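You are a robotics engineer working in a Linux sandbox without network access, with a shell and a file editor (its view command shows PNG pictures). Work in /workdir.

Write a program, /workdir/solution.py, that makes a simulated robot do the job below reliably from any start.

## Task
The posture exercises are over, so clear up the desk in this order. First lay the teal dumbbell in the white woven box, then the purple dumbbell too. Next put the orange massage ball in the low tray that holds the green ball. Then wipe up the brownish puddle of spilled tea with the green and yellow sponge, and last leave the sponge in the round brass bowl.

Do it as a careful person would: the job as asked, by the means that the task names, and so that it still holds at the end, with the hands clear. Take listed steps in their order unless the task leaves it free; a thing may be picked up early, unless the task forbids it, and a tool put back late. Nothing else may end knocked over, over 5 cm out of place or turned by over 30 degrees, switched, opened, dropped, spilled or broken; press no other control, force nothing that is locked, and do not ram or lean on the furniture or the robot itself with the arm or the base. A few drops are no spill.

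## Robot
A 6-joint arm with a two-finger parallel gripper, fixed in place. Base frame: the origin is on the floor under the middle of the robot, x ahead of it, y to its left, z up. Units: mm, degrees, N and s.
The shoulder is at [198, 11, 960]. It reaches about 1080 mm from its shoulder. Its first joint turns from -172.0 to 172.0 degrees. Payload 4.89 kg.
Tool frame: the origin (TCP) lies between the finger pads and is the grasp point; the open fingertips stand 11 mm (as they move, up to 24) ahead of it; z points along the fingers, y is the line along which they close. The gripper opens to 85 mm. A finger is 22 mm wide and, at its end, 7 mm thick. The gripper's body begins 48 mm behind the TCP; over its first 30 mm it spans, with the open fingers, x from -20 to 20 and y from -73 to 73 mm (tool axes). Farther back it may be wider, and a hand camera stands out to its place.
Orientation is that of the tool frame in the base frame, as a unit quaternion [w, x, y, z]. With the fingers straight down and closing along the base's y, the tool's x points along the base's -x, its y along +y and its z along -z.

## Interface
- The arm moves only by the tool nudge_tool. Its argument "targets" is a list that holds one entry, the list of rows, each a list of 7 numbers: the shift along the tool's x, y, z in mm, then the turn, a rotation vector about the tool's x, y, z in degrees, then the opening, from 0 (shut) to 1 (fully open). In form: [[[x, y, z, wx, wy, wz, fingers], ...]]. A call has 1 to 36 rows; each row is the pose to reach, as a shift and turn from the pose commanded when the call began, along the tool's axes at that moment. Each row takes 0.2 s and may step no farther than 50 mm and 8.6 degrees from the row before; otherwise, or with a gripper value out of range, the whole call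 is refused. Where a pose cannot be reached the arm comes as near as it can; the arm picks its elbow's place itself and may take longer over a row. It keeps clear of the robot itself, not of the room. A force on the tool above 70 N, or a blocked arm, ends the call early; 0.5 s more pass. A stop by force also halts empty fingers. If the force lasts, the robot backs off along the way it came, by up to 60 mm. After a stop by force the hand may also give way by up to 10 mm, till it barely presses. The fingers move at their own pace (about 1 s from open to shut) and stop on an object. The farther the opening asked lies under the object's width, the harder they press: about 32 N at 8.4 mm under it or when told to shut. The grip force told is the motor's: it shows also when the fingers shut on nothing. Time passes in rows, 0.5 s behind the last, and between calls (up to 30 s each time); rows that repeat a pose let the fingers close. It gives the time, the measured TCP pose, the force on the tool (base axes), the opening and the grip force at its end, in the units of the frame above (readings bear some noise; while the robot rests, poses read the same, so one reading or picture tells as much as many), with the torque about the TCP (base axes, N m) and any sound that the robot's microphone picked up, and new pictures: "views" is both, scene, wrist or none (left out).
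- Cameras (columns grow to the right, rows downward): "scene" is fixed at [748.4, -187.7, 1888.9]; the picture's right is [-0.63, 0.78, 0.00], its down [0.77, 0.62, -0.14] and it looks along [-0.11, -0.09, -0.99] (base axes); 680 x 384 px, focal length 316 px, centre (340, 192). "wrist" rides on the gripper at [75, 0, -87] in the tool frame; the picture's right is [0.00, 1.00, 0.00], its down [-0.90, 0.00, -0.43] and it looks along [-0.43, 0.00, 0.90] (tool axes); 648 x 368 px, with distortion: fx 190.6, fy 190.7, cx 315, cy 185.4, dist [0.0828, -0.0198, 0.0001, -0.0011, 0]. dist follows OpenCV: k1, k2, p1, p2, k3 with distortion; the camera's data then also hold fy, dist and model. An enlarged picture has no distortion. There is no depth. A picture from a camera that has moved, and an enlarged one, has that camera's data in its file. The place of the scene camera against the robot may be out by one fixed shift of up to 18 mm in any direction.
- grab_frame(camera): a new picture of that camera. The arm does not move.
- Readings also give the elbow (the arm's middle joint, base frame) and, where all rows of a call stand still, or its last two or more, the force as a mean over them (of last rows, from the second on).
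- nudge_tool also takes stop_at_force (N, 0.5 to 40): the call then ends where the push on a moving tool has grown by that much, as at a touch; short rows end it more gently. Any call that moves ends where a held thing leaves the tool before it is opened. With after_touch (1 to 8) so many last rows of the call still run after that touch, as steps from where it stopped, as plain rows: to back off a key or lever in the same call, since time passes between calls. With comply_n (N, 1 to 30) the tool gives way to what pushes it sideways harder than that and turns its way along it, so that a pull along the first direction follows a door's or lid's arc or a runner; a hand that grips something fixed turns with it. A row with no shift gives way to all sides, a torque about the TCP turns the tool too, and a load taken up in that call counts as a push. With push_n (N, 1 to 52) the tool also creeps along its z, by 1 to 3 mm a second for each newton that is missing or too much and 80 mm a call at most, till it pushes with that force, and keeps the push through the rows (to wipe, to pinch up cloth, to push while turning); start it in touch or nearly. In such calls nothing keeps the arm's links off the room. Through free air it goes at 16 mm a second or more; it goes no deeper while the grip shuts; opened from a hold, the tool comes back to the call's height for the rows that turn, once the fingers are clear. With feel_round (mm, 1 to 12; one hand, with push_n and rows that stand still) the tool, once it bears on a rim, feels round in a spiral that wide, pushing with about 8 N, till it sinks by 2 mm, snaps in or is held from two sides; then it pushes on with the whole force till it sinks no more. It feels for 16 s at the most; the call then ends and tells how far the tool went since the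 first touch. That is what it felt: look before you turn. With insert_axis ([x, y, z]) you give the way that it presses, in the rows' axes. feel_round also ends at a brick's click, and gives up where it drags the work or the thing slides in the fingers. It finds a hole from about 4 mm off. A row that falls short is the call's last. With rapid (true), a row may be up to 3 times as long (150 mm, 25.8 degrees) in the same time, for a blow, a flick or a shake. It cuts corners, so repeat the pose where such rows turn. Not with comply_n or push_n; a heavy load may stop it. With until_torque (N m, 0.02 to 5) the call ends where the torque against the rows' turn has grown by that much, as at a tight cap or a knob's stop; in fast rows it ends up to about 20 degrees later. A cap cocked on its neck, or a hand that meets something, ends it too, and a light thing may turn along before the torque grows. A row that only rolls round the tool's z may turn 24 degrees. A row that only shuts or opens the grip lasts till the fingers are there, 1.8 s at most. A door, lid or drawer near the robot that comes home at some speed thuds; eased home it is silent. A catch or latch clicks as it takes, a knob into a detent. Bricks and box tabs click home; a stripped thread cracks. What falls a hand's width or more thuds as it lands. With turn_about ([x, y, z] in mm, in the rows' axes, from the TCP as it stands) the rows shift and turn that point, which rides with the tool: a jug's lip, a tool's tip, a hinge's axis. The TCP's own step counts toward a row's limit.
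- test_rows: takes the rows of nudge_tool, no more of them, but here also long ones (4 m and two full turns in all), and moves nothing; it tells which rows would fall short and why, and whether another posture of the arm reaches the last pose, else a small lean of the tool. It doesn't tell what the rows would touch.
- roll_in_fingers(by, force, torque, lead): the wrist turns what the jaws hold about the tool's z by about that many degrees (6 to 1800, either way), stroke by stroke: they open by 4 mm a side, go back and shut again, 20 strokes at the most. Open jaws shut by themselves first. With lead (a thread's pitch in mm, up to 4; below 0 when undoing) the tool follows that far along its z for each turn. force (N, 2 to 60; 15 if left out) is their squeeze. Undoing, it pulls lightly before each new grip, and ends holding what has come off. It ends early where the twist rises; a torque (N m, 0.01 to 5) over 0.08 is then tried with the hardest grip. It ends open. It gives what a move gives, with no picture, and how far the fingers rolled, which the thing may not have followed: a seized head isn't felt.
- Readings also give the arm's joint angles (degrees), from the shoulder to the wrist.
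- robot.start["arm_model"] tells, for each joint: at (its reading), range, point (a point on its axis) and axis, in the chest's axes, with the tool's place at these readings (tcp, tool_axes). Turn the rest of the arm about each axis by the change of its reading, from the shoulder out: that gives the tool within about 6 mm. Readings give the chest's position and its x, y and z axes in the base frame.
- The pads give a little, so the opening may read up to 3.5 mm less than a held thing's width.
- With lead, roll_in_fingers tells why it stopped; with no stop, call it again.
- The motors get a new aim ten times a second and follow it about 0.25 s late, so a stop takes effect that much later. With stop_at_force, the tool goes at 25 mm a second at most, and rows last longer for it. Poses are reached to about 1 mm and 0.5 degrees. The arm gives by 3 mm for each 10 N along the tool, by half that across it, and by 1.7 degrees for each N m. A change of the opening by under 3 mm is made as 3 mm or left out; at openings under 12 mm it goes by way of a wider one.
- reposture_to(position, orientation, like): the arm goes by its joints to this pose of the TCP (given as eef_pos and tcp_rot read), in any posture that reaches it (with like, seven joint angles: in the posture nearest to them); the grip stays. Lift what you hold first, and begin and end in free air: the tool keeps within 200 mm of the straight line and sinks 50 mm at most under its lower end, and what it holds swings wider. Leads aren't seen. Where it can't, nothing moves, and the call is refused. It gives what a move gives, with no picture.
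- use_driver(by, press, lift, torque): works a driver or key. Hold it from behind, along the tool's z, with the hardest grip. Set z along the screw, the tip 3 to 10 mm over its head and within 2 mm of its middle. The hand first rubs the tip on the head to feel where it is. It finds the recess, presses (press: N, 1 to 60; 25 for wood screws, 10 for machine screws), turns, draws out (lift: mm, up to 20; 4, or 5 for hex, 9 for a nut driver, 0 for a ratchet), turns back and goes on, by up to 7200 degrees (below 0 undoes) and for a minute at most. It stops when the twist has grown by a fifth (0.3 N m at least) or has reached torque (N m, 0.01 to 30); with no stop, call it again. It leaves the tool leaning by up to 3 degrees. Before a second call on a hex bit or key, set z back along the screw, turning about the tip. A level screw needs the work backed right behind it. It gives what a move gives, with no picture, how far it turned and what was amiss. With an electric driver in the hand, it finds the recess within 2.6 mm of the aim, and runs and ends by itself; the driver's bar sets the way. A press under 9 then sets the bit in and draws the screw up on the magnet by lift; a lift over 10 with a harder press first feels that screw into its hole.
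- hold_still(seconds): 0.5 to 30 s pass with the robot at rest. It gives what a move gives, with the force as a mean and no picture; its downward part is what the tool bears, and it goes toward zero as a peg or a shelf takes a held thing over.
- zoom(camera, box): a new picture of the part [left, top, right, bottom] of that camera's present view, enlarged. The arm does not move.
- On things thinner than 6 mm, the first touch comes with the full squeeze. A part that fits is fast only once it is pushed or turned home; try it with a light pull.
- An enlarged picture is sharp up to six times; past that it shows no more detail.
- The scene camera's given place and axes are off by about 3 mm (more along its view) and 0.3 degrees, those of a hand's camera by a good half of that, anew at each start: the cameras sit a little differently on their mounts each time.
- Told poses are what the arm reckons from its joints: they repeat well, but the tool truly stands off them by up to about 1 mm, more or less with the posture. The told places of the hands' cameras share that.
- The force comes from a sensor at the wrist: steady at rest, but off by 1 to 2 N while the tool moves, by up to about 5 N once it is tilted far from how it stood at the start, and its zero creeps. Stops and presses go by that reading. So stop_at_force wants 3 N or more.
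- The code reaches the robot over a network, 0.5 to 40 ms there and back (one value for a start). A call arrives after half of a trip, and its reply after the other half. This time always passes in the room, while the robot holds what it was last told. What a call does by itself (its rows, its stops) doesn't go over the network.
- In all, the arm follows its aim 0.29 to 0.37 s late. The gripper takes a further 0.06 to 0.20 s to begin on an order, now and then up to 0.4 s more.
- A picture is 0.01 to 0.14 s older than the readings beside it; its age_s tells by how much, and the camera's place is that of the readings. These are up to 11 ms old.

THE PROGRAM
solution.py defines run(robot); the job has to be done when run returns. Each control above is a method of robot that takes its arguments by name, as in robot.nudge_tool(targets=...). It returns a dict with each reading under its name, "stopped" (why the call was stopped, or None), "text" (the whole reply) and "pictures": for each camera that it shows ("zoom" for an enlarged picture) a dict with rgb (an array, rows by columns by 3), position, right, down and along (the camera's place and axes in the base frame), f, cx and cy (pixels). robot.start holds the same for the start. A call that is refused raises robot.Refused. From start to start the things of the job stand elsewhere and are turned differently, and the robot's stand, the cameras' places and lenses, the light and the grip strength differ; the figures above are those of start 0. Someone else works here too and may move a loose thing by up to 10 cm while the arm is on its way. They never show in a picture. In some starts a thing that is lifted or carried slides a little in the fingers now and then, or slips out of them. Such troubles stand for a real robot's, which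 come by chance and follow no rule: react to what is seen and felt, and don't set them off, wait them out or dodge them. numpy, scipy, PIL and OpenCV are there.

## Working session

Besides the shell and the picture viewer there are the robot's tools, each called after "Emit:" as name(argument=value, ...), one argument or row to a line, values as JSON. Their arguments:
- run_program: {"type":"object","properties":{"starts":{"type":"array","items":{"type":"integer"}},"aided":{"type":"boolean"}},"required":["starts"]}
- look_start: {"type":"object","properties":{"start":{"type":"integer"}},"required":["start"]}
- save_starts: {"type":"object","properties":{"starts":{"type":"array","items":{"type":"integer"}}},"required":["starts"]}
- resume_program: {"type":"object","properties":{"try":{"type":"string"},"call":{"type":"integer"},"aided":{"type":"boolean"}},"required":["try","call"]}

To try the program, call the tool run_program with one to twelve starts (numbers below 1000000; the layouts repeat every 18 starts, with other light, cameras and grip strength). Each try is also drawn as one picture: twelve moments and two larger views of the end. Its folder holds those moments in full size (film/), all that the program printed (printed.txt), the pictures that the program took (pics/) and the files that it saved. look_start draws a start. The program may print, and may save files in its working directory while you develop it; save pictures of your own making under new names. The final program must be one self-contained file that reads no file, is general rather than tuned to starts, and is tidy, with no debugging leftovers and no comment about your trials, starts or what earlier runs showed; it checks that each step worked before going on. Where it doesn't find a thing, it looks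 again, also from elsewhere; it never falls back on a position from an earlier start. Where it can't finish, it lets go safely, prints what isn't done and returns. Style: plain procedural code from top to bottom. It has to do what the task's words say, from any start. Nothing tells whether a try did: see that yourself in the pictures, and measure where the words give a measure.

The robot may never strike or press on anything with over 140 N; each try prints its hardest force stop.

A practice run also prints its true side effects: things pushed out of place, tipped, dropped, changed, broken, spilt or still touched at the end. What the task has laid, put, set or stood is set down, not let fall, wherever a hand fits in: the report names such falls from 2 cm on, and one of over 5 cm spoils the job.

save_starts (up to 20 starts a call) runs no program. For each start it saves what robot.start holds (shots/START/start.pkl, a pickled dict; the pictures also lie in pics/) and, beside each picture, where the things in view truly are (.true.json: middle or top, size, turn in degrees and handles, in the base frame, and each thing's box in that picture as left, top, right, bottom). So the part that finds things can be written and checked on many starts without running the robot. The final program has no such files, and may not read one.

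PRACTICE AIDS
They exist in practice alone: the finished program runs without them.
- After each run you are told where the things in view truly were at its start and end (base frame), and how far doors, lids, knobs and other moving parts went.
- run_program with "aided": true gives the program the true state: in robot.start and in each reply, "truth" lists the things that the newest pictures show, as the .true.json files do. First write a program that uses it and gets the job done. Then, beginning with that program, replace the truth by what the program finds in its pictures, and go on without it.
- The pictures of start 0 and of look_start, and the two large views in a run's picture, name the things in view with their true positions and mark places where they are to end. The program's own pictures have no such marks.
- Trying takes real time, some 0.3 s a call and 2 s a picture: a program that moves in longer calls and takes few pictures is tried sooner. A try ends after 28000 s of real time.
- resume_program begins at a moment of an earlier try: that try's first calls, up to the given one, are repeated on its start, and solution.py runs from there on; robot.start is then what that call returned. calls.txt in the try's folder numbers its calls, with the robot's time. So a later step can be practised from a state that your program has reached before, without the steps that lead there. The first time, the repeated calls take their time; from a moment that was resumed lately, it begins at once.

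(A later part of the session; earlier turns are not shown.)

```bash
cd /workdir && cat dev/p2_plan.py dev/p3_move.py
```

```text
# ---------------------------------------------------------------- reach and clearance

def arm_geometry(start):
    """The lengths that decide what the arm can reach, from the robot's model of itself."""
    model = start["arm_model"]
    points, axes = np.array(model["point"]), np.array(model["axis"])

    def link(a, b):
        offset = points[b] - points[a]
        return np.linalg.norm(offset - axes[1] * (offset @ axes[1]))

    return dict(base=points[0] + start["chest position"], stretch=link(1, 3) + link(3, 4) - 8,
                sideways=(points[6] - points[0]) @ axes[1], wrist=abs((points[6] - points[4]) @ axes[5]),
                tool=(model["tcp"] - points[5]) @ axes[6])


def posture(job, position, rotation):
    """For tool poses: the reach to spare, and the angles of the first and the last joint."""
    arm = job["arm"]
    fingers = rotation[..., 2]
    wrist = position - arm["tool"] * fingers - arm["base"]
    radius = np.maximum(np.hypot(wrist[..., 0], wrist[..., 1]), abs(arm["sideways"]) + 1)
    first = np.arctan2(wrist[..., 1], wrist[..., 0]) - np.arcsin(arm["sideways"] / radius)
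    across = np.stack([-np.sin(first), np.cos(first), 0 * first], axis=-1)
    outward = unit(np.cross(fingers, across))
    stretch = np.linalg.norm(wrist - arm["wrist"] * outward - arm["sideways"] * across, axis=-1)
    last = np.arctan2((outward * rotation[..., 1]).sum(axis=-1), -(outward * rotation[..., 0]).sum(axis=-1))
    return arm["stretch"] - stretch, np.degrees(first), np.degrees(last)


def outward_at(job, position):
    return unit((position - job["arm"]["base"]) * [1, 1, 0])


def within_reach(job, position, rotation):
    """The position, drawn toward the robot as far as is needed to reach it."""
    for _ in range(4):
        spare = posture(job, position, rotation)[0]
        position = position + outward_at(job, position) * np.minimum(spare, 0)[..., None]
    return position


def solid_distance(*excesses):
    """Signed distance to a solid, from how far points lie beyond it in mutually square directions."""
    excess = np.stack(excesses, axis=-1)
    return np.linalg.norm(np.maximum(excess, 0), axis=-1) + np.minimum(excess.max(axis=-1), 0)


def rim_offset(name, local):
    """How far points (in a container's frame) lie outside its rim's middle line, seen from above."""
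    spec = CONTAINERS[name]
    beyond = np.abs(local[..., :2]) - spec["half"] + spec["corner"]
    return solid_distance(beyond[..., 0], beyond[..., 1]) - spec["corner"]


def distance_to(name, pose, points):
    local = (points - pose[0]) @ pose[1]
    if name in CONTAINERS:
        spec = CONTAINERS[name]
        return solid_distance(np.abs(rim_offset(name, local)) - spec["wall"] / 2, local[..., 2] - spec["rim"])
    spec = LOOSE[name]
    half = np.array(spec["size"]) / 2
    if spec["shape"] == "ball":
        return np.linalg.norm(local, axis=-1) - half[0]
    if spec["shape"] == "sponge":
        return solid_distance(*np.moveaxis(np.abs(local) - half, -1, 0))
    along, off_axis = np.abs(local[..., 0]), np.hypot(local[..., 1], local[..., 2])
    head = solid_distance(np.maximum(along - half[0], HANDLE_LENGTH / 2 - along), off_axis - half[1])
    return np.minimum(head, solid_distance(along - half[0], off_axis - spec["width"] / 2))


def body_spheres(name):
    """A loose thing's surface as spheres (x, y, z, radius) in its own frame."""
    length, width, _ = LOOSE[name]["size"]
    if LOOSE[name]["shape"] == "ball":
        return np.array([[0, 0, 0, length / 2]])
    if LOOSE[name]["shape"] == "sponge":
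        points = convex_parts(name)[0][::4]
    else:
        stations = np.linspace(HANDLE_LENGTH / 2, length / 2, 3)
        points = np.vstack([ring(side * x, width / 2, 6) for x in stations for side in (-1, 1)])
    return np.column_stack([points, np.zeros(len(points))])


def placed(spheres, position, rotation):
    return position[..., None, :] + spheres[:, :3] @ np.swapaxes(rotation, -1, -2)


def clearances(job, spheres, position, rotation, ignore=()):
    """For each known thing, the least gap between it and the spheres at each of the poses."""
    centres = placed(spheres, position, rotation)
    return [(distance_to(name, pose, centres) - spheres[:, 3]).min(axis=-1) for name, pose in job["things"].items()
            if name not in ignore and np.linalg.norm(position[..., :2] - pose[0][:2], axis=-1).min() < 400]


def crowding(gaps):
    """A cost that grows as gaps get narrow, and steeply once they close."""
    return sum((np.maximum(14 - gap, 0) / 3) ** 2 + 10 * np.maximum(3 - gap, 0) for gap in gaps)


def hand_cost(job, gap, position, rotation, floor, ignore=()):
    """Crowding of the hand by the things, by the floor under it and by low clutter; endless out of reach."""
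    parts = hand_parts(gap)
    spheres = np.vstack(parts)
    heights = placed(spheres, position, rotation)[..., 2] - spheres[:, 3]
    gaps = clearances(job, spheres, position, rotation, ignore)
    gaps.append(2 * (heights.min(axis=-1) - floor))
    gaps.append(heights[..., -len(parts[-1]):].min(axis=-1) - job["desk"] - 30)
    spare, _, last = posture(job, position, rotation)
    return crowding(gaps) + np.where((spare < 0) | (np.abs(last) > 165), np.inf, 0)


def container_of(job, position):
    for name in CONTAINERS:
        if name in job["things"]:
            centre, rotation = job["things"][name]
            if rim_offset(name, (position - centre) @ rotation) < -8:
                return name
    return None


def level_at(job, position):
    container = container_of(job, position)
    return job["desk"] + (CONTAINERS[container]["floor"] if container else 0)


def lean_of(rotation):
    return np.degrees(np.arccos(np.clip(-rotation[..., 2, 2], -1, 1)))


def detour(job, position, rotation):
    """A small cost for the way from the present pose."""
    here = tool_pose(job)
    alike = (np.einsum("...ij,ij->...", rotation, here[1]) - 1) / 2
    away = np.linalg.norm(position[..., :2] - here[0][:2], axis=-1)
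    return 0.003 * np.degrees(np.arccos(np.clip(alike, -1, 1))) + 0.01 * np.minimum(away, 100)


# ---------------------------------------------------------------- planning

def release_gap(name):
    return {"dumbbell": 46, "ball": 72, "sponge": 72}[LOOSE[name]["shape"]]


def closed_gap(name):
    return SPONGE_SQUEEZE if name == "sponge" else LOOSE[name]["width"]


def hover_lift(container):
    """How far above its resting place a thing hovers before it is lowered."""
    spec = CONTAINERS[container]
    return max(spec["rim"] - spec["floor"] + 28, 95)


def resting_spots(job, name, container):
    """Poses in which a thing could be laid in a container, and their costs; some lean outward to gain reach."""
    centre, axes = job["things"][container]
    shape = LOOSE[name]["shape"]
    yaws, leans = np.arange(0, 360, 15), (0, 8, 16, 24, 32, 40)
    if container == "box":
        offsets, leans = itertools.product(np.arange(-70, 71, 10), np.arange(-48, 49, 8)), (0, 8, 16)
    elif container == "tray":
        offsets = itertools.product(np.arange(-48, 49, 4), (-8, 0, 8))
    else:
        offsets = itertools.product((-14, -7, 0, 7, 14), repeat=2)
    grid = np.array([(*offset, yaw, lean) for offset in offsets for yaw in yaws for lean in leans], float)
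    position = centre + grid[:, :2] @ axes[:, :2].T
    tilt = np.cross(outward_at(job, position), UP) * grid[:, 3:]
    rotation = spin(tilt) @ axes @ turn("z", grid[:, 2])
    spheres = body_spheres(name)
    lowest = (placed(spheres, 0 * position, rotation)[..., 2] - spheres[:, 3]).min(axis=1)
    position[:, 2] = job["desk"] + CONTAINERS[container]["floor"] - lowest
    cost = grid[:, 3] * {"dumbbell": 0.6, "ball": 0.2, "sponge": 0.3}[shape]
    cost = cost + crowding(clearances(job, spheres, position, rotation, ignore=[name]))
    if container == "bowl":
        cost = cost + 0.01 * (grid[:, :2] ** 2).sum(axis=1)
    if shape == "dumbbell" and not any(container_of(job, job["things"][other][0]) == container
                                       for other in LOOSE if other != name and other in job["things"]):
        # The first dumbbell lies square and to one side, to leave room for the second.
        aside = np.abs(((position - centre) * rotation[:, :, 1]).sum(axis=1))
        cost = cost + 0.3 * np.maximum(50 - aside, 0) + np.where(grid[:, 2] % 90 == 0, 0, 20)
    keep = np.flatnonzero(cost < cost.min() + 30)
    return position[keep], rotation[keep], cost[keep]


def set_down_choices(name, spots, grasp):
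    """Tool poses that bring a thing to the spots, and their costs; grasp is the tool's pose in the thing's frame."""
    rolls = [0]
    slant = np.degrees(np.arctan(grasp[1][2, 1] / grasp[1][1, 1])) if LOOSE[name]["shape"] == "dumbbell" else 0
    if abs(slant) > 14:
        # A dumbbell that was taken from the side may come down on an edge, so that the hand leans less.
        rolls += [-slant / 2, -slant]
    choices = [(spots[0] + spots[1] @ turn("x", roll) @ grasp[0], spots[1] @ turn("x", roll) @ grasp[1],
                spots[2] + 0.12 * abs(roll)) for roll in rolls]
    return [np.concatenate(column) for column in zip(*choices)]


def plan_set_down(job, name, container, spots, grasp, inertia=1):
    """The cost and the best tool pose for laying down a thing. More inertia keeps it nearer to the present pose."""
    position, rotation, cost = set_down_choices(name, spots, grasp)
    lift = hover_lift(container)
    spare, _, last = posture(job, position, rotation)
    spare = np.minimum(spare, posture(job, position + lift * UP, rotation)[0])
    lean = lean_of(rotation)
    cost += 0.002 * np.abs(last) + 0.05 * np.maximum(15 - spare, 0) + inertia * detour(job, position, rotation)
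    if container == "box":
        cost += 0.25 * np.maximum(lean - 15, 0)
    usable = np.flatnonzero((spare > 0) & (np.abs(last) < 165) & (lean < (38 if container == "box" else 46)))
    best = (np.inf, None)
    floor = job["desk"] + CONTAINERS[container]["floor"]
    usable = usable[np.argsort(cost[usable])]
    for batch in np.split(usable, np.arange(100, len(usable), 100)):
        if not len(batch) or cost[batch[0]] >= best[0]:
            break
        here, axes = position[batch], rotation[batch]
        back = here - RELEASE_BACK_OFF * axes[..., 2]
        stages = [(closed_gap(name), here), (closed_gap(name), here + 40 * UP), (release_gap(name), here),
                  (release_gap(name), back), (release_gap(name), back + 45 * UP)]
        total = cost[batch] + np.max([hand_cost(job, gap, at, axes, floor, [name]) for gap, at in stages], axis=0)
        if total.min() < best[0]:
            best = (total.min(), (here[total.argmin()], axes[total.argmin()]))
    return best


def grasp_choices(name):
    """Tool poses in the thing's own frame, each with the opening to come with and a cost."""
    shape = LOOSE[name]["shape"]
    steps = (0, -10, 10, -20, 20, -28, 28, -35, 35)
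    options = {"dumbbell": ((0, 180), steps, steps, (6, 10, 13, 16), (38, 46, 58)),
               "ball": (range(0, 360, 15), (0, -15, 15, -30, 30), (0, -15, 15, -30, 30), (4, 8), (85,)),
               "sponge": ((0, 180), steps, (0,), (0,), (85, 74))}[shape]
    yaw, pitch, roll, back, gap = np.array(list(itertools.product(*options)), float).T
    rotation = turn("z", yaw) @ turn("x", roll) @ turn("y", pitch) @ TOOL_DOWN
    position = -back[:, None] * rotation[..., 2]
    if shape == "sponge":
        # Only its upper part is pinched, so that the fingertips stay off the desk while wiping.
        pinch = 4 + 6 * np.abs(np.sin(np.radians(pitch)))
        position = pinch[:, None] * UP - (fingertip_reach(SPONGE_SQUEEZE) - 8) * rotation[..., 2]
    cost = 0.05 * np.abs(pitch) + 0.06 * np.abs(roll) + 0.2 * (back - back.min()) + 0.02 * (gap.max() - gap)
    return position, rotation, gap, cost


def plan_grasp(job, name, container, inertia=1):
    """The grasp that has room both here and in the container: the tool's pose and the opening, or None."""
    centre, axes = job["things"][name]
    local_position, local_rotation, gaps, cost = grasp_choices(name)
    position, rotation = centre + local_position @ axes.T, axes @ local_rotation
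    floor = level_at(job, centre)
    for gap in np.unique(gaps):
        pick = gaps == gap
        here, tool = position[pick], rotation[pick]
        stages = [hand_cost(job, gap, here - back * tool[..., 2], tool, floor) for back in (0, 20, 45, 75, APPROACH)]
        stages += [hand_cost(job, closed_gap(name), here + rise * UP, tool, floor, [name]) for rise in (0, 30, 60)]
        cost[pick] += np.max(stages, axis=0)
    cost += 0.002 * np.abs(posture(job, position, rotation)[2])
    cost += inertia * detour(job, position - APPROACH * rotation[..., 2], rotation)
    spots = None if LOOSE[name]["shape"] == "ball" else resting_spots(job, name, container)
    least = 0 if spots is None else spots[2].min()
    best = (np.inf, None)
    for index in np.argsort(cost)[:150]:
        if cost[index] + least >= best[0] or cost[index] > HOPELESS:
            break
        total = cost[index]
        if spots is not None:
            grasp = (local_position[index], local_rotation[index])
            total += min(plan_set_down(job, name, container, spots, grasp)[0], HOPELESS)
        if total < best[0]:
            best = (total, ((position[index], rotation[index]), gaps[index]))
    return best[1]


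def plan_strokes(job, wet, last_direction):
    """Side-by-side strokes over the wet places: the sponge's rotation, the direction, and the strokes' ends."""
    grasp = job["grasp"]
    spheres = body_spheres("sponge")
    best = (np.inf, None)
    for direction, side in itertools.product(range(0, 360, 15), (-90, 90)):
        axes = turn("z", direction)
        along, across = (wet @ axes[:2, :2]).T
        lanes = max(1, int(np.ceil(np.ptp(across) / LANE_WIDTH)))
        strokes = []
        for middle in across.min() + np.ptp(across) * (np.arange(lanes) + 0.5) / lanes:
            covered = along[np.abs(across - middle) < 50]
            if len(covered):
                strokes.append([axes @ [end, middle, job["desk"] + LOOSE["sponge"]["rest"]]
                                for end in (covered.min() - 22, covered.max() + 20)])
        strokes = np.array(strokes)
        path = np.concatenate([np.linspace(*stroke, 6) for stroke in strokes])
        rotation = np.broadcast_to(turn("z", direction + side), (len(path), 3, 3))
        tool = (path + rotation @ grasp[0], rotation @ grasp[1])
        cost = (hand_cost(job, SPONGE_SQUEEZE, *tool, job["desk"] - 20, ["sponge"])
                + crowding(clearances(job, spheres, path, rotation, ["sponge"])) + detour(job, *tool)).max()
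        cost += 0.5 * len(strokes)
        # The sponge pushes some tea ahead of it, so a stroke must not end toward the desk's edge.
        cost += 0.2 * np.maximum(85 - room_to_edge(job["edges"], strokes[:, 1] + 15 * axes[:, 0]), 0).max()
        cost += 0.2 * np.maximum(45 - room_to_edge(job["edges"], strokes[:, 0]), 0).max()
        if last_direction is not None:
            cost += 1.5 * abs(np.cos(np.radians(direction - last_direction)))
        if cost < best[0]:
            best = (cost, (rotation[0], direction, strokes))
    return best[1]


# ---------------------------------------------------------------- moving

def tool_pose(job):
    w, x, y, z = job["reading"]["tcp_rot"]
    return np.array(job["reading"]["eef_pos"], float), Rotation.from_quat([x, y, z, w]).as_matrix()


def held_pose(job):
    position, rotation = tool_pose(job)
    axes = rotation @ job["grasp"][1].T
    return position - axes @ job["grasp"][0], axes


def grasp_of(tool, thing):
    """The tool's pose in the thing's frame."""
    return (tool[0] - thing[0]) @ thing[1], thing[1].T @ tool[1]


def grip_is_full(job):
    reading = job["reading"]
    if job["held"] == "sponge":
        return reading["gripper_force"] > 1.5 or reading["finger_gap"] > SPONGE_SQUEEZE + 4
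    return abs(reading["finger_gap"] - LOOSE[job["held"]]["width"]) < 7


def send(job, rows, **options):
    """Run rows; tells whether a touch that was asked for ended them. Any other stop is a setback."""
    reading = job["reading"] = job["robot"].nudge_tool(
        targets=[[[*map(float, row), job["opening"] / FULL_GAP] for row in rows]], **options)
    touched = bool(reading["stopped"]) and "as much as was asked" in reading["stopped"]
    if reading["stopped"] and not touched:
        raise RuntimeError(reading["stopped"])
    if job["held"] and not grip_is_full(job):
        raise RuntimeError(f"the {job['held']} is no longer between the fingers")
    return touched


def set_fingers(job, gap):
    job["opening"] = float(gap)
    send(job, np.zeros((5, 6)))


def rest(job, seconds):
    job["reading"] = job["robot"].hold_still(seconds=seconds)


def yaw_and_lean(job, pose):
    """A tool's rotation as a turn about the vertical, counted as the wrist has to wind, and a lean before it."""
    z, w = Rotation.from_matrix(pose[1] @ TOOL_DOWN).as_quat()[2:]
    _, first, last = posture(job, *pose)
    yaw = 2 * np.degrees(np.arctan2(z, w))
    yaw += 360 * np.round((first - last - yaw) / 360)
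    return yaw, spin_of(turn("z", -yaw) @ pose[1] @ TOOL_DOWN)


def path_between(job, start, end, shares):
    (yaw, lean), (end_yaw, end_lean) = yaw_and_lean(job, start), yaw_and_lean(job, end)
    rotation = turn("z", yaw + (end_yaw - yaw) * shares) @ spin(lean + np.outer(shares, end_lean - lean)) @ TOOL_DOWN
    return within_reach(job, start[0] + np.outer(shares, end[0] - start[0]), rotation), rotation


def glide(job, end, step=40.0, eased=True, **options):
    """Move in a straight line, by at most step a row; tells whether a touch ended the move."""
    start = tool_pose(job)
    position, rotation = path_between(job, start, end, np.linspace(0, 1, 41))
    fastest = max(np.linalg.norm(np.diff(position, axis=0), axis=1).max() / step,
                  np.linalg.norm(spin_of(np.swapaxes(rotation[:-1], 1, 2) @ rotation[1:]), axis=1).max() / 8)
    count = max(1, int(np.ceil(40 * fastest * (1.5 if eased else 1))))
    shares = np.arange(1, count + 1) / count
    if eased:
        shares = np.append(shares ** 2 * (3 - 2 * shares), 1)
    position, rotation = path_between(job, start, end, shares)
    turned = np.abs(yaw_and_lean(job, end)[0] - yaw_and_lean(job, start)[0])
    for batch in np.array_split(np.arange(len(shares)), max(-(-len(shares) // 36), 3 if turned > 150 else 1)):
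        rows = np.hstack([(position[batch] - start[0]) @ start[1], spin_of(start[1].T @ rotation[batch])])
        if send(job, rows, **options):
            return True
        start = position[batch[-1]], rotation[batch[-1]]
    return False


def shift(job, offset, step=25.0, **options):
    position, rotation = tool_pose(job)
    return glide(job, (position + offset, rotation), step, **options)


def is_at(job, pose, distance, angle):
    position, rotation = tool_pose(job)
    return np.linalg.norm(pose[0] - position) < distance and np.linalg.norm(spin_of(rotation.T @ pose[1])) < angle


def travel(job, end):
    """Go to a pose in free air: up, across at the lowest height that clears everything, and down."""
    start = tool_pose(job)
    spheres = np.vstack(hand_parts(max(job["opening"], job["reading"]["finger_gap"])))
    if job["held"]:
        load = body_spheres(job["held"])
        spheres = np.vstack([spheres, np.column_stack([(load[:, :3] - job["grasp"][0]) @ job["grasp"][1], load[:, 3]])])

    def room_along(a, b):
        position, rotation = path_between(job, a, b, np.linspace(0, 1, 40))
        over_clutter = placed(spheres, position, rotation)[..., 2] - spheres[:, 3] - job["desk"] - CLUTTER_HEIGHT
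        return min(np.min(gap) for gap in clearances(job, spheres, position, rotation, [job["held"]]) + [over_clutter])

    wanted = min(20, room_along(end, end) - 3)
    if not is_at(job, end, 25, 10) and room_along(start, end) < wanted:
        for height in max(start[0][2], end[0][2]) + np.arange(0, 200, 15):
            over_start, over_end = ((np.append(pose[0][:2], height), pose[1]) for pose in (start, end))
            if room_along(over_start, over_end) >= wanted:
                break
        for corner in (over_start, over_end):
            if not is_at(job, corner, 3, 2):
                glide(job, corner)
    if not is_at(job, end, 1.5, 0.7):
        glide(job, end)


def facing_outward(job, position):
    """The straight-down tool rotation at which the hand camera looks away from the robot."""
    return turn("z", posture(job, position, TOOL_DOWN)[1]) @ TOOL_DOWN


def park(job):
    """Bring the hand where the arm hides nothing of the desk from the scene camera."""
    position = job["arm"]["base"] + [270, -300, 90]
    travel(job, (position, facing_outward(job, position)))
```

```bash
cd /workdir && cat dev/p4_task.py
```

```text
# ---------------------------------------------------------------- looking

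def scene_view(job, around=None, half=0.0):
    """A view from the scene camera, corrected for its shift; enlarged if around is given."""
    if around is None:
        picture = job["robot"].grab_frame(camera="scene")["pictures"]["scene"]
    else:
        whole = job["scene"]
        rows, columns = whole["seen"].shape
        size = half * whole["f"] / ((around - whole["position"]) @ whole["along"])
        u, v = np.clip(project(whole, around), size, [columns - size, rows - size])
        box = [int(max(u - size, 0)), int(max(v - size, 0)), int(u + size), int(v + size)]
        picture = job["robot"].zoom(camera="scene", box=box)["pictures"]["zoom"]
    view = prepare(picture)
    view["position"] += job["scene_shift"]
    return view


def wrist_view(job):
    """A view from the hand camera, corrected for its shift, without the hand and what it holds."""
    view = prepare(job["robot"].grab_frame(camera="wrist")["pictures"]["wrist"])
    view["position"] += job["wrist_shift"] * tool_pose(job)[1][:, 2]
    hide_hand(view, tool_pose(job), job["reading"]["finger_gap"])
    if job["held"]:
        measure_held(job, view)
    return view


def centred(grasp):
    """The grasp with the thing in the middle between the fingers, where they draw it."""
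    closing = grasp[1][:, 1]
    return grasp[0] - closing * (grasp[0] @ closing), grasp[1]


def measure_held(job, view):
    """See how the held thing now sits in the fingers, then mark it as hiding what lies behind it."""
    name, tool = job["held"], tool_pose(job)
    slack = {"dumbbell": (6, 3, 6, 4, 4, 0), "ball": (6, 3, 6, 0, 0, 0), "sponge": (6, 0, 0, 0, 0, 0)}
    found = track_loose(view, name, held_pose(job), slack[LOOSE[name]["shape"]], tool[1])
    if found["quality"] > 0.8:
        job["grasp"] = centred(grasp_of(tool, found["pose"]))
    hidden = grow(found["mask"], 4)
    if name == "sponge":
        hidden |= silhouette(view, convex_parts(name), found["pose"], 12)
    view["seen"] = view["seen"] & ~hidden


def match_loose(job, view, name, near, radius):
    """The best match for a loose thing that lies flat on the desk or in a container, or None."""
    found = find_loose(view, name, job["desk"], near, radius)
    if found and container_of(job, found["pose"][0]):
        return find_loose(view, name, level_at(job, found["pose"][0]), found["pose"][0], 60) or found
    return found


def locate_loose(job, view, name, near, radius):
    """Update a loose thing's pose from a view; tells whether it was seen well."""
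    found = match_loose(job, view, name, near, radius)
    close = found and np.linalg.norm(found["pose"][0] - view["position"]) < 400
    if close and LOOSE[name]["shape"] == "dumbbell" and found["quality"] < 0.9:
        found = find_aslant(view, name, job["desk"], found)
    if not found or found["quality"] < 0.5:
        return False
    job["things"][name] = found["pose"]
    return True


def proof_of(match):
    """How much speaks for a container's match: its quality beyond chance, times the share of the rim in view."""
    return (match["quality"] - CHANCE_MATCH) * match["share"]


def discover_container(job, view, name, near, radius, least_proof):
    """Look for a container whose place is not known. The tray is the one that holds the green ball."""
    holding = job["things"]["green ball"][0] if name == "tray" else None
    found = find_container(view, name, job["desk"], near, radius, holding=holding)
    if found and proof_of(found) > least_proof:
        job["things"][name] = found["pose"]


def locate_container(job, view, name, centre, axes):
    """Update a container's pose from a view of where it stood; tells whether it was seen well."""
    if view["position"][2] < job["desk"] + CONTAINERS[name]["rim"] + 45:
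        return False
    found = find_container(view, name, job["desk"], centre, 125, heading(axes))
    if found["quality"] < CONTAINERS[name]["least_match"] or found["share"] < 0.35:
        return False
    if np.linalg.norm((found["pose"][0] - centre)[:2]) > 20 and proof_of(found) < PROOF_OF_MOVE:
        return False
    job["things"][name] = found["pose"]
    return True


def follow_container(job, view, name):
    """Look for a container round its last place; returns how far it has moved, or None if it isn't seen well."""
    centre, axes = job["things"][name]
    if not locate_container(job, view, name, centre, axes):
        return None
    change = job["things"][name][0] - centre
    if np.linalg.norm(change) > 15:
        for other, (position, rotation) in job["things"].items():
            if other in LOOSE and rim_offset(name, (position - centre) @ axes) < -8:
                job["things"][other] = (position + change, rotation)
    return np.linalg.norm(change)


def follow_others(job, view, wanted=None):
    """Follow up the loose things near the hand camera. They may be partly hidden, so only plain news counts."""
    for name, before in list(job["things"].items()):
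        if name in LOOSE and name != wanted and np.linalg.norm(before[0][:2] - view["position"][:2]) < 330:
            found = match_loose(job, view, name, before[0], 150)
            if found and found["share"] > 0.6:
                moved = np.linalg.norm(found["pose"][0] - before[0]) > 15
                if found["quality"] > (0.75 if moved else 0.9):
                    job["things"][name] = found["pose"]


def follow_loose(job, view, name):
    """Look for a loose thing round its last place, and at those near it; tells whether it was seen well."""
    follow_others(job, view, name)
    return locate_loose(job, view, name, job["things"][name][0], 150)


def desk_middle(job):
    return job["arm"]["base"] + [650, -150, 0]


def look_from_above(job, place, height):
    """A view from the hand camera, held as nearly over a place as the arm can; what is held stays over the desk."""
    place = np.append(place[:2], job["desk"] + height)
    rotation = turn("z", np.arange(0, 360, 15)) @ facing_outward(job, place)
    position = place - rotation[..., 0] * (105 if job["held"] else 75)
    spare, _, last = posture(job, position, rotation)
    cost = 0.1 * np.maximum(-spare, 0) + np.where(np.abs(last) > 160, np.inf, 0)
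    if job["held"]:
        cost += detour(job, position, rotation) + 0.05 * np.maximum(110 - room_to_edge(job["edges"], position), 0)
    else:
        cost += 0.01 * np.abs(last)
    travel(job, (within_reach(job, position[cost.argmin()], rotation[cost.argmin()]), rotation[cost.argmin()]))
    return wrist_view(job)


def lies_in(job, name, container):
    return name in job["things"] and container_of(job, job["things"][name][0]) == container


def survey(job):
    """Find everything anew with the scene camera; what was put away but isn't seen so gets a closer look."""
    park(job)
    job["scene"] = view = scene_view(job)
    job["things"] = {}
    for name in ("box", "bowl"):
        if name not in job["doubted"]:
            discover_container(job, view, name, desk_middle(job), 750, SCENE_PROOF)
    for name in LOOSE:
        locate_loose(job, view, name, desk_middle(job), 750)
    if "green ball" in job["things"] and "tray" not in job["doubted"]:
        green = job["things"]["green ball"][0]
        discover_container(job, scene_view(job, green, 190), "tray", green, 80, SCENE_PROOF)
    for name, (container, centre, axes) in job["laid"].items():
        if not lies_in(job, name, container):
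            view = look_from_above(job, centre, CONTAINERS[container]["rim"] + 160)
            locate_container(job, view, container, centre, axes)
            locate_loose(job, view, name, centre, 150)


def search_views(job):
    """Views from the hand camera over all of the desk that is in reach."""
    for radius, bearings in ((690, (-18, 10, -46)), (850, (-38, -14, 10)), (580, (12, -16, -44))):
        for bearing in bearings:
            yield look_from_above(job, job["arm"]["base"] + turn("z", bearing) @ [radius, 0, 0], 330)


def make_known(job, names):
    """Look from other places for those of the things that the survey missed."""
    views = search_views(job)
    while missing := [name for name in names if name not in job["things"]]:
        view = next(views, None)
        if view is None:
            job["doubted"].clear()
            raise RuntimeError(f"the {missing[0]} is nowhere to be seen")
        for name in missing:
            if name in LOOSE:
                locate_loose(job, view, name, view["position"], 450)
            elif name != "tray":
                discover_container(job, view, name, view["position"], 300, SEARCH_PROOF[name])
            elif "green ball" in job["things"] or locate_loose(job, view, "green ball", view["position"], 450):
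                discover_container(job, view, name, job["things"]["green ball"][0], 80, SEARCH_PROOF[name])


def calibrate(job):
    """Measure the desk's height and the shifts of both cameras on things that both of them see."""
    rough = {name: job["things"][name] for name in LOOSE if name in job["things"] and name != "green ball"}
    if len(rough) < 2:
        return
    view = look_from_above(job, np.mean([pose[0] for pose in rough.values()], axis=0) - [40, 0, 0], 280)
    rises = []
    for name, pose in rough.items():
        found = find_loose(view, name, job["desk"], pose[0], 60) if LOOSE[name]["shape"] == "dumbbell" else None
        if found and found["quality"] > 0.7 and view["seen"][grow(found["mask"], 2)].all():
            free = fit_outline(view, convex_parts(name), found["mask"], found["pose"], (30, 30, 30, 0, 0, 10))
            rises.append(free[0][2] - found["pose"][0][2])
    if rises:
        # The camera's mount accounts for a few mm; beyond that, the desk stands higher or lower.
        job["wrist_shift"] = np.clip(np.mean(rises), -8, 8)
        job["desk"] += np.mean(rises) - job["wrist_shift"]
        view["position"] -= job["wrist_shift"] * UP
    matches = [(find_loose(view, name, job["desk"], pose[0], 60), pose) for name, pose in rough.items()]
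    shifts = [found["pose"][0] - pose[0] for found, pose in matches if found and found["quality"] > 0.7]
    if len(shifts) >= 2:
        change = np.median(shifts, axis=0)
        job["scene_shift"] = job["scene_shift"] + change
        job["scene"]["position"] += change
        job["things"] = {name: (pose[0] + change, pose[1]) for name, pose in job["things"].items()}


def refine_wrist_shift(job, view, name):
    """A dumbbell that lies flat on the desk, seen close up, tells where along the tool the hand camera sits."""
    pose = job["things"][name]
    if LOOSE[name]["shape"] == "dumbbell" and abs(pose[0][2] - job["desk"] - LOOSE[name]["rest"]) < 1:
        found = track_loose(view, name, pose, (30, 30, 30, 0, 0, 10), np.eye(3))
        if found["quality"] > 0.94:
            job["wrist_shift"] = np.clip(job["wrist_shift"] + found["pose"][0][2] - pose[0][2], -8, 8)


# ---------------------------------------------------------------- taking and laying down

def backed_off(pose, distance):
    return pose[0] - distance * pose[1][:, 2], pose[1]


def line_up(job, name, container):
    """Bring the open hand before a thing and measure it; returns a grasp that also suits the container."""
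    plan = plan_grasp(job, name, container)
    for _ in range(6):
        if plan:
            job["opening"] = float(plan[1])
            travel(job, backed_off(plan[0], APPROACH))
            view = wrist_view(job)
        else:
            job["opening"] = FULL_GAP
            view = look_from_above(job, job["things"][name][0], 215)
        inside = container_of(job, job["things"][name][0])
        if inside:
            follow_container(job, view, inside)
        if not follow_loose(job, view, name):
            raise RuntimeError(f"the {name} is not where it was")
        had_plan, plan = plan, plan_grasp(job, name, container, 5 if plan else 1)
        if plan and is_at(job, backed_off(plan[0], APPROACH), 12, 5):
            job["opening"] = float(plan[1])
            return plan[0]
        if not plan and not had_plan:
            break
    raise RuntimeError(f"there is no room or reach to grasp the {name}")


def is_unmoved(job, view, name):
    measured = job["things"][name]
    found = track_loose(view, name, measured, (15, 15, 0, 0, 0, 8), np.eye(3))
    change = (found["pose"][0] - measured[0]) @ tool_pose(job)[1]
    return found["quality"] > 0.55 and np.linalg.norm(change * [1, 1.5, 0.5]) < 10


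def close_in(job, name, pose):
    """Move in to a grasp, looking on the way; tells whether the thing is still where it was measured."""
    glide(job, backed_off(pose, 70), 20)
    view = wrist_view(job)
    if not is_unmoved(job, view, name):
        return False
    refine_wrist_shift(job, view, name)
    if glide(job, pose, 5, eased=False, stop_at_force=7):
        raise RuntimeError(f"the hand touched something on its way to the {name}")
    return is_unmoved(job, wrist_view(job), name)


def take(job, name, container):
    """Grasp a thing and lift it."""
    for _ in range(4):
        pose = line_up(job, name, container)
        if close_in(job, name, pose):
            break
        glide(job, backed_off(pose, APPROACH), 20)
    else:
        raise RuntimeError(f"the {name} keeps changing its place")
    gap = job["opening"]
    set_fingers(job, SPONGE_SQUEEZE if name == "sponge" else 0)
    position, rotation = grasp_of(tool_pose(job), job["things"].pop(name))
    if LOOSE[name]["shape"] == "ball":
        position, rotation = TOOL_DOWN @ rotation.T @ position, TOOL_DOWN
    if name == "sponge":
        position = position + SPONGE_SAG * UP
    job.update(held=name, grasp=centred((position, rotation)), origin=tool_pose(job))
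    if not grip_is_full(job):
        job["held"] = None
        set_fingers(job, gap)
        raise RuntimeError(f"the fingers missed the {name}")
    job["laid"].pop(name, None)
    # A hand that leans sideways does so to keep off something, so the thing is also drawn away from that.
    closing = tool_pose(job)[1][:, 1]
    shift(job, 30 * UP - 25 * closing[2] * closing * [1, 1, 0], 10)
    shift(job, 60 * UP)


def hover(job, container):
    """Carry the held thing over the container and measure both again; returns the tool's pose for laying it down."""
    name, lift = job["held"], hover_lift(container) * UP

    def plan(inertia):
        spots = resting_spots(job, name, container)
        cost, pose = plan_set_down(job, name, container, spots, job["grasp"], inertia)
        if cost > HOPELESS:
            raise RuntimeError(f"there is no room or reach for the {name} in the {container}")
        return pose

    position, rotation = plan(1)
    for _ in range(3):
        travel(job, (position + lift, rotation))
        over = position
        for rise in (0, 60, 60):
            if rise:
                shift(job, rise * UP)
            view = wrist_view(job)
            moved = follow_container(job, view, container)
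            follow_others(job, view)
            if moved is not None and moved < 15:
                break
        if moved is None:
            # Next time the other camera is to find it.
            job["doubted"] ^= {container}
            raise RuntimeError(f"the {container} is not where it was")
        position, rotation = plan(12)
        if np.linalg.norm(position - over) < 40:
            break
    travel(job, (position + lift, rotation))
    return position, rotation


def lower(job, container, position, rotation):
    """Lower the held thing till it touches; tells whether it now rests on the container's floor as planned."""
    planned = position - rotation @ job["grasp"][1].T @ job["grasp"][0]
    force = 6 if container == "box" else 3
    touched = glide(job, (position + 20 * UP, rotation), 5, eased=False, stop_at_force=force + 2)
    if not touched:
        touched = glide(job, (position - 18 * UP, rotation), 2, eased=False, stop_at_force=force)
    moved = follow_container(job, wrist_view(job), container) or 0
    return touched and moved < 15 and held_pose(job)[0][2] < planned[2] + 11


def let_go(job):
    name, pose = job["held"], held_pose(job)
    job["held"] = None
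    job["things"][name] = pose
    set_fingers(job, release_gap(name))
    shift(job, -RELEASE_BACK_OFF * tool_pose(job)[1][:, 2], 10)


def lay_in(job, container):
    """Set the held thing down inside the container, and see that it lies there."""
    name = job["held"]
    for _ in range(3):
        position, rotation = hover(job, container)
        if lower(job, container, position, rotation):
            break
        glide(job, (position + hover_lift(container) * UP, rotation), 25)
    else:
        raise RuntimeError(f"the {name} does not come to rest in the {container}")
    let_go(job)
    job["laid"][name] = (container, *job["things"][container])
    shift(job, (hover_lift(container) + 20) * UP)
    view = wrist_view(job)
    follow_container(job, view, container)
    if not follow_loose(job, view, name) or not lies_in(job, name, container):
        raise RuntimeError(f"the {name} is not seen in the {container}")


def is_put_away(job, name, container):
    """Whether a thing lies in the container and was set down there; one that slipped in may lie badly."""
    return name in job["laid"] and lies_in(job, name, container)


def put_back(job):
    """Set the held thing down where it was taken from."""
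    position, rotation = job["origin"]
    travel(job, (position + 100 * UP, rotation))
    if not glide(job, (position - 20 * UP, rotation), 4, eased=False, stop_at_force=4):
        raise RuntimeError(f"the {job['held']} finds nothing to rest on")
    let_go(job)


def have_in_hand(job, name, container):
    """Take a thing that is bound for a container, unless it is held already."""
    if job["held"] not in (None, name):
        put_back(job)
    make_known(job, [container] if job["held"] else [container, name])
    if not job["held"]:
        take(job, name, container)


def put_away(job, name, container):
    if job["held"] != name:
        make_known(job, [container, name])
    if not is_put_away(job, name, container):
        have_in_hand(job, name, container)
        lay_in(job, container)


def recover(job):
    """After a setback: set down what is still held, and draw the hand up into free air."""
    for _ in range(4):
        try:
            rest(job, 2)
            if job["held"] and grip_is_full(job):
                shift(job, max(job["desk"] + 130 - tool_pose(job)[0][2], 0) * UP)
                put_back(job)
            job["held"] = None
            position, rotation = tool_pose(job)
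            if position[2] < job["desk"] + 70:
                shift(job, -RELEASE_BACK_OFF * rotation[:, 2], 10)
            shift(job, max(job["desk"] + 205 - tool_pose(job)[0][2], 0) * UP)
            return
        except (RuntimeError, job["robot"].Refused) as setback:
            print("While drawing back:", setback)


# ---------------------------------------------------------------- wiping

def middle_of(points):
    return (points.min(axis=0) + points.max(axis=0)) / 2


def locate_tea(job):
    """Find the puddle, with the scene camera or else with the hand camera."""
    for view in itertools.chain([job["scene"]], search_views(job)):
        wet = find_puddle(view, job["desk"], desk_middle(job), 700)
        if wet is not None:
            job.update(wet=wet, wiped=wet, edges=desk_edges(job["scene"], job["desk"], middle_of(wet)))
            return
    raise RuntimeError("the puddle is nowhere to be seen")


def tea_left(job, view):
    """The places near the wiped ones at which this view still shows tea."""
    left = [np.empty((0, 2))]
    half = np.ptp(job["wiped"], axis=0).max() / 2 + 110
    for patch in tan_patches(view, job["desk"], middle_of(job["wiped"]), half, 1.25):
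        middle = patch["points"].mean(axis=0)
        on_desk = room_to_edge(job["edges"], middle) > 8 and not container_of(job, np.append(middle, job["desk"]))
        if patch["pale_share"] > 0.75 and on_desk and np.linalg.norm(job["wiped"] - middle, axis=1).min() < 70:
            left.append(patch["points"])
    return np.vstack(left)


def wipe_stroke(job, rotation, start, end):
    """Press the sponge on the desk at start and draw it to end."""
    offset, tool = rotation @ job["grasp"][0], rotation @ job["grasp"][1]
    travel(job, (start + offset + 85 * UP, tool))
    glide(job, (start + offset + 22 * UP, tool), 20)
    rest(job, 0.5)
    unloaded = job["reading"]["force"][2]
    fingers = np.vstack(hand_parts(SPONGE_SQUEEZE)[:2])
    lowest = job["desk"] + 5 - (fingers[:, :3] @ tool[2] - fingers[:, 3]).min()
    glide(job, (np.append((start + offset)[:2], lowest), tool), 2.5, eased=False, stop_at_force=4)
    for _ in range(4):
        rest(job, 0.5)
        missing = WIPING_FORCE - (job["reading"]["force"][2] - unloaded)
        deeper = min(missing, 3, tool_pose(job)[0][2] - lowest)
        if deeper < 0.7:
            break
        shift(job, -deeper * UP)
    if missing > WIPING_FORCE - 2:
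        raise RuntimeError("the sponge does not bear on the desk")
    shift(job, end - start, 5, eased=False)
    shift(job, 90 * UP)


def wipe_up(job):
    """Wipe, look and wipe again, till the whole place has had two passes and no tea is seen."""
    if job["wet"] is None:
        locate_tea(job)
    if is_wiped(job):
        return
    have_in_hand(job, "sponge", "bowl")
    direction = None
    for _ in range(6):
        view = look_from_above(job, middle_of(job["wiped"]), 230)
        for name in ("bowl", "tray"):
            if name in job["things"] and np.linalg.norm(job["things"][name][0][:2] - view["position"][:2]) < 300:
                follow_container(job, view, name)
        follow_others(job, view)
        job["wet"] = np.vstack([tea_left(job, view), job["wet"]])
        if not len(job["wet"]):
            return
        job["wiped"] = np.vstack([job["wiped"], job["wet"]])
        plan = plan_strokes(job, job["wet"], direction)
        if plan is None:
            raise RuntimeError("the puddle is out of reach")
        rotation, direction, strokes = plan
        for start, end in strokes:
            wipe_stroke(job, rotation, start, end)
        job["passes"] += 1
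        job["wet"] = job["wiped"] if job["passes"] < 2 else np.empty((0, 2))
    raise RuntimeError("some tea stays on the desk")


def is_wiped(job):
    """Whether the wiping was carried through and the scene camera's last view shows no tea."""
    return job["wet"] is not None and not len(job["wet"]) and len(tea_left(job, job["scene"])) < 100


# ---------------------------------------------------------------- the job

def attempt(job, words, step, *arguments):
    """Do one step; after each setback draw back, look at everything anew and try again."""
    setbacks = []
    while len(setbacks) < 7 and not any(setbacks.count(setback) > 3 for setback in setbacks):
        try:
            if setbacks:
                survey(job)
            step(job, *arguments)
            return
        except (RuntimeError, job["robot"].Refused) as setback:
            print(f"{words}: {setback}")
            setbacks.append(str(setback))
            recover(job)


def run(robot):
    job = dict(robot=robot, reading=robot.start, arm=arm_geometry(robot.start), opening=FULL_GAP, held=None,
               desk=USUAL_DESK_HEIGHT, scene_shift=np.zeros(3), wrist_shift=0.0, edges=[], things={}, laid={},
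               doubted=set(), wet=None, passes=0)
    steps = [("lay the teal dumbbell in the box", put_away, is_put_away, "teal dumbbell", "box"),
             ("lay the purple dumbbell in the box", put_away, is_put_away, "purple dumbbell", "box"),
             ("put the orange ball in the tray", put_away, is_put_away, "orange ball", "tray"),
             ("wipe up the tea", wipe_up, is_wiped),
             ("leave the sponge in the bowl", put_away, is_put_away, "sponge", "bowl")]
    attempt(job, "look over the desk", survey)
    attempt(job, "measure the cameras", calibrate)
    for _ in range(2):
        for words, step, _, *arguments in steps:
            attempt(job, words, step, *arguments)
        attempt(job, "look over the desk", survey)
        undone = [words for words, _, holds, *arguments in steps if not holds(job, *arguments)]
        if not undone:
            break
    print("Not done: " + "; ".join(undone) if undone else "Done.")
```

```bash
cd /workdir && cat dev/tail.py; cat dev/t_scene2.py; cat dev/t_after.py
```

```text
# ======== development wrapper ========
import time as _time, pickle as _pickle, traceback as _tb
np.set_printoptions(precision=1, suppress=True, linewidth=200)
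_LOG=[]; _J={}; _T={}; _V=[]
def _say(*a):
    j=_J.get('job'); _LOG.append('%5.1f '%(j['reading']['clock'] if j else 0)+' '.join(str(x) for x in a))
def _truth(L):
    for t in L or []:
        n=t['name']; p=np.array(t.get('centre',t.get('top',[0,0,0])),float); y=t.get('yaw',0)
        if n=='dumbbell': n='teal dumbbell' if max(t['size'])>180 else 'purple dumbbell'
        elif n=='massage ball':
            if 'orange ball' not in _T: n='orange ball'
            elif 'green ball' not in _T and np.linalg.norm(p-_T['orange ball'][0])>20 and abs(p[2]-752)<3 and 'tray' in _T and np.linalg.norm(p-_T['tray'][0])<70: n='green ball'
            elif 'green ball' in _T and np.linalg.norm(p-_T['green ball'][0])<20: n='green ball'
            else: n='orange ball'
        elif n=='sponge' and 'corners' in t:
            c=np.array(t['corners'])[:,:2]; a,b=c[1]-c[0],c[2]-c[1]; a=a if a@a>b@b else b; y=np.degrees(np.arctan2(a[1],a[0]))
        n={'woven box':'box','ball tray':'tray','medium metal bowl':'bowl'}.get(n,n)
        if n in LOOSE or n in CONTAINERS:
            j=_J.get('job')
            if n in _T and j and j['held']!=n and np.linalg.norm(p[:2]-_T[n][0][:2])>4 and (n not in j['things'] or np.linalg.norm(p[:2]-j['things'][n][0][:2])>8): _say('TRUTH MOVED',n,_T[n][0],'->',p)
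            _T[n]=(p,y,t.get('tilt',0))
def _err(n,pose):
    if n not in _T: return ''
    d=pose[0]-_T[n][0]
    return 'err %s'%(d if n in LOOSE else d[:2])+('' if 'ball' in n or n=='bowl' else ' %.1f tilt %s'%((heading(pose[1])-_T[n][1]+90)%180-90,_T[n][2]))
class _R:
    def __init__(s,r): s.r=r; s.start=r.start; s.Refused=r.Refused; s.n=0; _truth(r.start.get('truth'))
    def __getattr__(s,k):
        def f(**kw):
            out=getattr(s.r,k)(**kw); s.n+=1; _truth(out.get('truth'))
            if out.get('pictures'):
                j=_J['job']; _V.append(dict(call=s.n,pic=next(iter(out['pictures'].values())),cam=kw.get('camera'),T=dict(_T),job={a:(dict(b) if a=='things' else b) for a,b in j.items() if a not in('robot','scene','reading','laid')},reading={a:b for a,b in j['reading'].items() if a not in('pictures',)}))
            if out.get('stopped'): _say('#%d STOP'%s.n,out['stopped'][:130],out['eef_pos'],'F',out['force'],'gap',out['finger_gap'],out['gripper_force'])
            for key in out:
                if 'reach' in key: _say('#%d SHORT'%s.n,key,out[key])
            return out
        return f
def _wrap(name,after):
    f=globals()[name]
    def g(*a,**k):
        if a and isinstance(a[0],dict) and 'robot' in a[0]: _J['job']=a[0]
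        t=_time.process_time(); r=f(*a,**k); after(r,_time.process_time()-t,*a); return r
    globals()[name]=g
def _n(): return '#%d'%_J['job']['robot'].n
def _pl(job,pose): return 'at %s lean %.0f j6 %.0f spare %.0f'%(pose[0],lean_of(pose[1]),posture(job,*pose)[2],posture(job,*pose)[0])
_wrap('park',lambda *a:None)
def _lo(tag): return lambda r,t,job,v,n,*a:_say(_n(),tag,n,*(('q %.2f s %.2f'%(r['quality'],r['share']),r['pose'][0],_err(n,r['pose']),'ASLANT %.0f'%np.degrees(np.arcsin(r['pose'][1][2,0])) if abs(r['pose'][1][2,0])>1e-3 else '') if r else ('-',)))
_wrap('match_loose',_lo(' loose'))
_wrap('find_aslant',lambda r,t,v,n,l,f: r is f or _lo(' aslant')(r,t,None,v,n))
_wrap('refine_wrist_shift',lambda r,t,job,*a:_say('wrist %.1f'%job['wrist_shift']))
_wrap('track_loose',lambda r,t,v,n,p,*a:_say(_n(),' track',n,'q %.2f'%r['quality'],r['pose'][0]-p[0],_err(n,r['pose'])))
_wrap('find_container',lambda r,t,v,n,*a:_say(_n(),' cont',n,*(('q %.2f s %.2f'%(r['quality'],r['share']),r['pose'][0],_err(n,r['pose'])) if r else ('-',))))
_wrap('measure_held',lambda r,t,job,v:_say(_n(),' held',job['held'],'in tool',-job['grasp'][0]@job['grasp'][1],'pitch %.1f roll %.1f'%(np.degrees(np.arcsin(job['grasp'][1][0,2])),np.degrees(np.arcsin(job['grasp'][1][2,1]))),_err(job['held'],held_pose(job)),'gap',job['reading']['finger_gap'],job['reading']['gripper_force'],'F',job['reading']['force']))
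_wrap('plan_grasp',lambda r,t,job,n,*c:_say('plan grasp',n,r and _pl(job,r[0]),r and r[1],'%.1fs'%t))
_wrap('calibrate',lambda r,t,job:_say('calib',job['scene_shift'],job['desk'],'wrist %.1f'%job['wrist_shift']))
_wrap('lower',lambda r,t,job,c,p,R,*a:_say(_n(),'touch',r,_pl(job,(p,R)),'dz %.1f'%(tool_pose(job)[0][2]-p[2]),'F',job['reading']['force']))
_wrap('set_fingers',lambda r,t,job,g:_say(_n(),'fingers',g,job['reading']['finger_gap'],job['reading']['gripper_force'],'F',job['reading']['force'],job['reading']['eef_pos']))
_wrap('plan_strokes',lambda r,t,job,w,d:_say('strokes',len(w),r and r[1],r and r[2][...,:2].reshape(-1,4).tolist().__len__(),r and r[2][...,:2].ravel()))
_wrap('tea_left',lambda r,t,job,v:_say(_n(),'tea left mm2',len(r)*1.56,r.mean(0) if len(r) else ''))
_wrap('wipe_stroke',lambda r,t,job,*a:_say(_n(),'stroke done',job['reading']['eef_pos'],job['reading']['gripper_force']))
_wrap('desk_edges',lambda r,t,*a:_say('edges',r))
_wrap('attempt',lambda r,t,job,w,*a:_say('==',w,r))
_DROP=None
_DROP_SPONGE=False
_hover=hover
def hover(job,container):
    rng=np.random.default_rng(int(abs(job['robot'].start['eef_pos'][0])*10))
    if _DROP and not _J.get('dropped') and job['held']==_DROP[0][rng.integers(len(_DROP[0]))]:
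        _J['dropped']=1; name=job['held']; f=rng.uniform(*_DROP[1])
        cost,(p,R)=plan_set_down(job,name,container,resting_spots(job,name,container),job['grasp'])
        end=(p+hover_lift(container)*UP,R); here=tool_pose(job); up=(np.append(here[0][:2],max(end[0][2],here[0][2])),here[1]); glide(job,up)
        P,Rs=path_between(job,up,end,np.array([f])); glide(job,(P[0],Rs[0])); _say('PRINT practice drop of',name,'at %.2f'%f,P[0])
        old=job['opening']; job['opening']=85.
        try: send(job,np.zeros((5,6)))
        finally: job['opening']=old
        send(job,np.zeros((5,6)))
    return _hover(job,container)
_take=take
def take(job,name,container):
    _take(job,name,container)
    if _DROP_SPONGE and name=='sponge' and not _J.get('dropped_sponge'):
        _J['dropped_sponge']=1
        rng=np.random.default_rng(int(abs(job['robot'].start['eef_pos'][0])*10)+1); f=rng.uniform(0,0.8)
        here=tool_pose(job); end=(np.append(middle_of(job['wiped']),job['desk']+230),here[1])
        P,Rs=path_between(job,here,end,np.array([f])); glide(job,(P[0],Rs[0])); _say('PRINT practice drop of',name,'at %.2f'%f,P[0])
        old=job['opening']; job['opening']=85.
        try: send(job,np.zeros((5,6)))
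        finally: job['opening']=old
        send(job,np.zeros((5,6)))
_BLIND=False
_ll=locate_loose
def locate_loose(job,view,name,near,radius):
    if _BLIND and radius==750 and name in job['laid']: return False
    return _ll(job,view,name,near,radius)
_dc=discover_container
_BLIND_C=False
def discover_container(job,view,name,*a):
    if view['position'][2]>1600 and (_BLIND_C or _BLIND and 'sponge' in job['laid']): return
    return _dc(job,view,name,*a)
_print=print
def print(*a): _say('PRINT',*a); _print('%.0fs'%_J['job']['reading']['clock'],*[str(x)[:170] for x in a])
_run=run
def run(robot):
    try: _run(_R(robot))
    except Exception: _say(_tb.format_exc()); raise
    finally:
        open('log.txt','w').write('\n'.join(_LOG)+'\n'); _pickle.dump(_V,open('views.pkl','wb'))
import sys,pickle,json
sys.path.insert(0,'dev'); from t_scene import *
Q={}
for s in range(int(sys.argv[1]),int(sys.argv[2])):
    v=prepare(pickle.load(open(f'shots/{s}/start.pkl','rb'))['pictures']['scene'])
    raw=json.load(open(f'shots/{s}/pics/000_scene.true.json'))['things']; T=truth(raw); mid=np.array([850,-140,960.])
    F={n:find_loose(v,n,715,mid,750) for n in LOOSE}
    for n in ('box','bowl'): F[n]=find_container(v,n,715,mid,750)
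    if F['green ball']: g=F['green ball']['pose'][0]; F['tray']=find_container(v,'tray',715,g,80,None,g)
    sh=np.median([F[n]['pose'][0][:2]-T[n][0][:2] for n in T if F.get(n)],0); bad=[]
    for n,f in F.items():
        if f is None: bad.append(n+' NONE'); continue
        e=np.linalg.norm(f['pose'][0][:2]-T[n][0][:2]-sh) if n in T else 0
        Q.setdefault(n,[]).append(f['quality'])
        if e>12 or f['quality']<(0.65 if n in LOOSE else 0.52): bad.append('%s q %.2f e %.0f'%(n,f['quality'],e))
    P=sorted([p for p in tan_patches(v,715,mid,700,2.5) if p['area']>800],key=lambda p:p['oddness'])
    if not P or P[0]['oddness']>2.0 or (len(P)>1 and P[1]['oddness']<3.2) or not 3500<P[0]['area']<8000: bad.append('tea '+str([(round(float(p['oddness']),1),int(p['area']),middle_of(p['points']).round().tolist()) for p in P[:2]]))
    if bad: print(s,bad)
print({n:np.percentile(q,[0,10,50]).round(2).tolist() for n,q in Q.items()})
import sys,glob,json,cv2,numpy as np
sys.path.insert(0,'dev'); import clean as C
from PIL import Image
def load(p):
    j=json.load(open(p[:-4]+'.json')); j['rgb']=np.array(Image.open(p).convert('RGB')); return j
tiles=[]
for d in sorted(glob.glob(sys.argv[1])):
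    sc=sorted(glob.glob(d+'/pics/*_scene.png')); wr=sorted(glob.glob(d+'/pics/*_wrist.png'))
    v0=C.prepare(load(sc[1])); wet=C.find_puddle(v0,715,np.array([850,-140,960.]),700); c=C.middle_of(wet)
    best=None
    for p in wr[::-1][:9]:
        v=C.prepare(load(p))
        if np.linalg.norm(v['position'][:2]-c)<110 and v['position'][2]>950: best=v; break
    col=[]
    for v in (v0,best,C.prepare(load(sc[-1]))):
        rgb,seen,pl=C.top_view(v,v['rgb'],c,715,130,1.25); col.append(np.clip(rgb[::-1,:,::-1]*215,0,255).astype('u1'))
    im=np.hstack(col).copy(); cv2.putText(im,d.split('start')[1],(5,20),0,.6,(0,0,255),2); tiles.append(im)
cv2.imwrite('dev/t.png',np.vstack([np.hstack(tiles[i:i+2]) for i in range(0,len(tiles),2)]))
```

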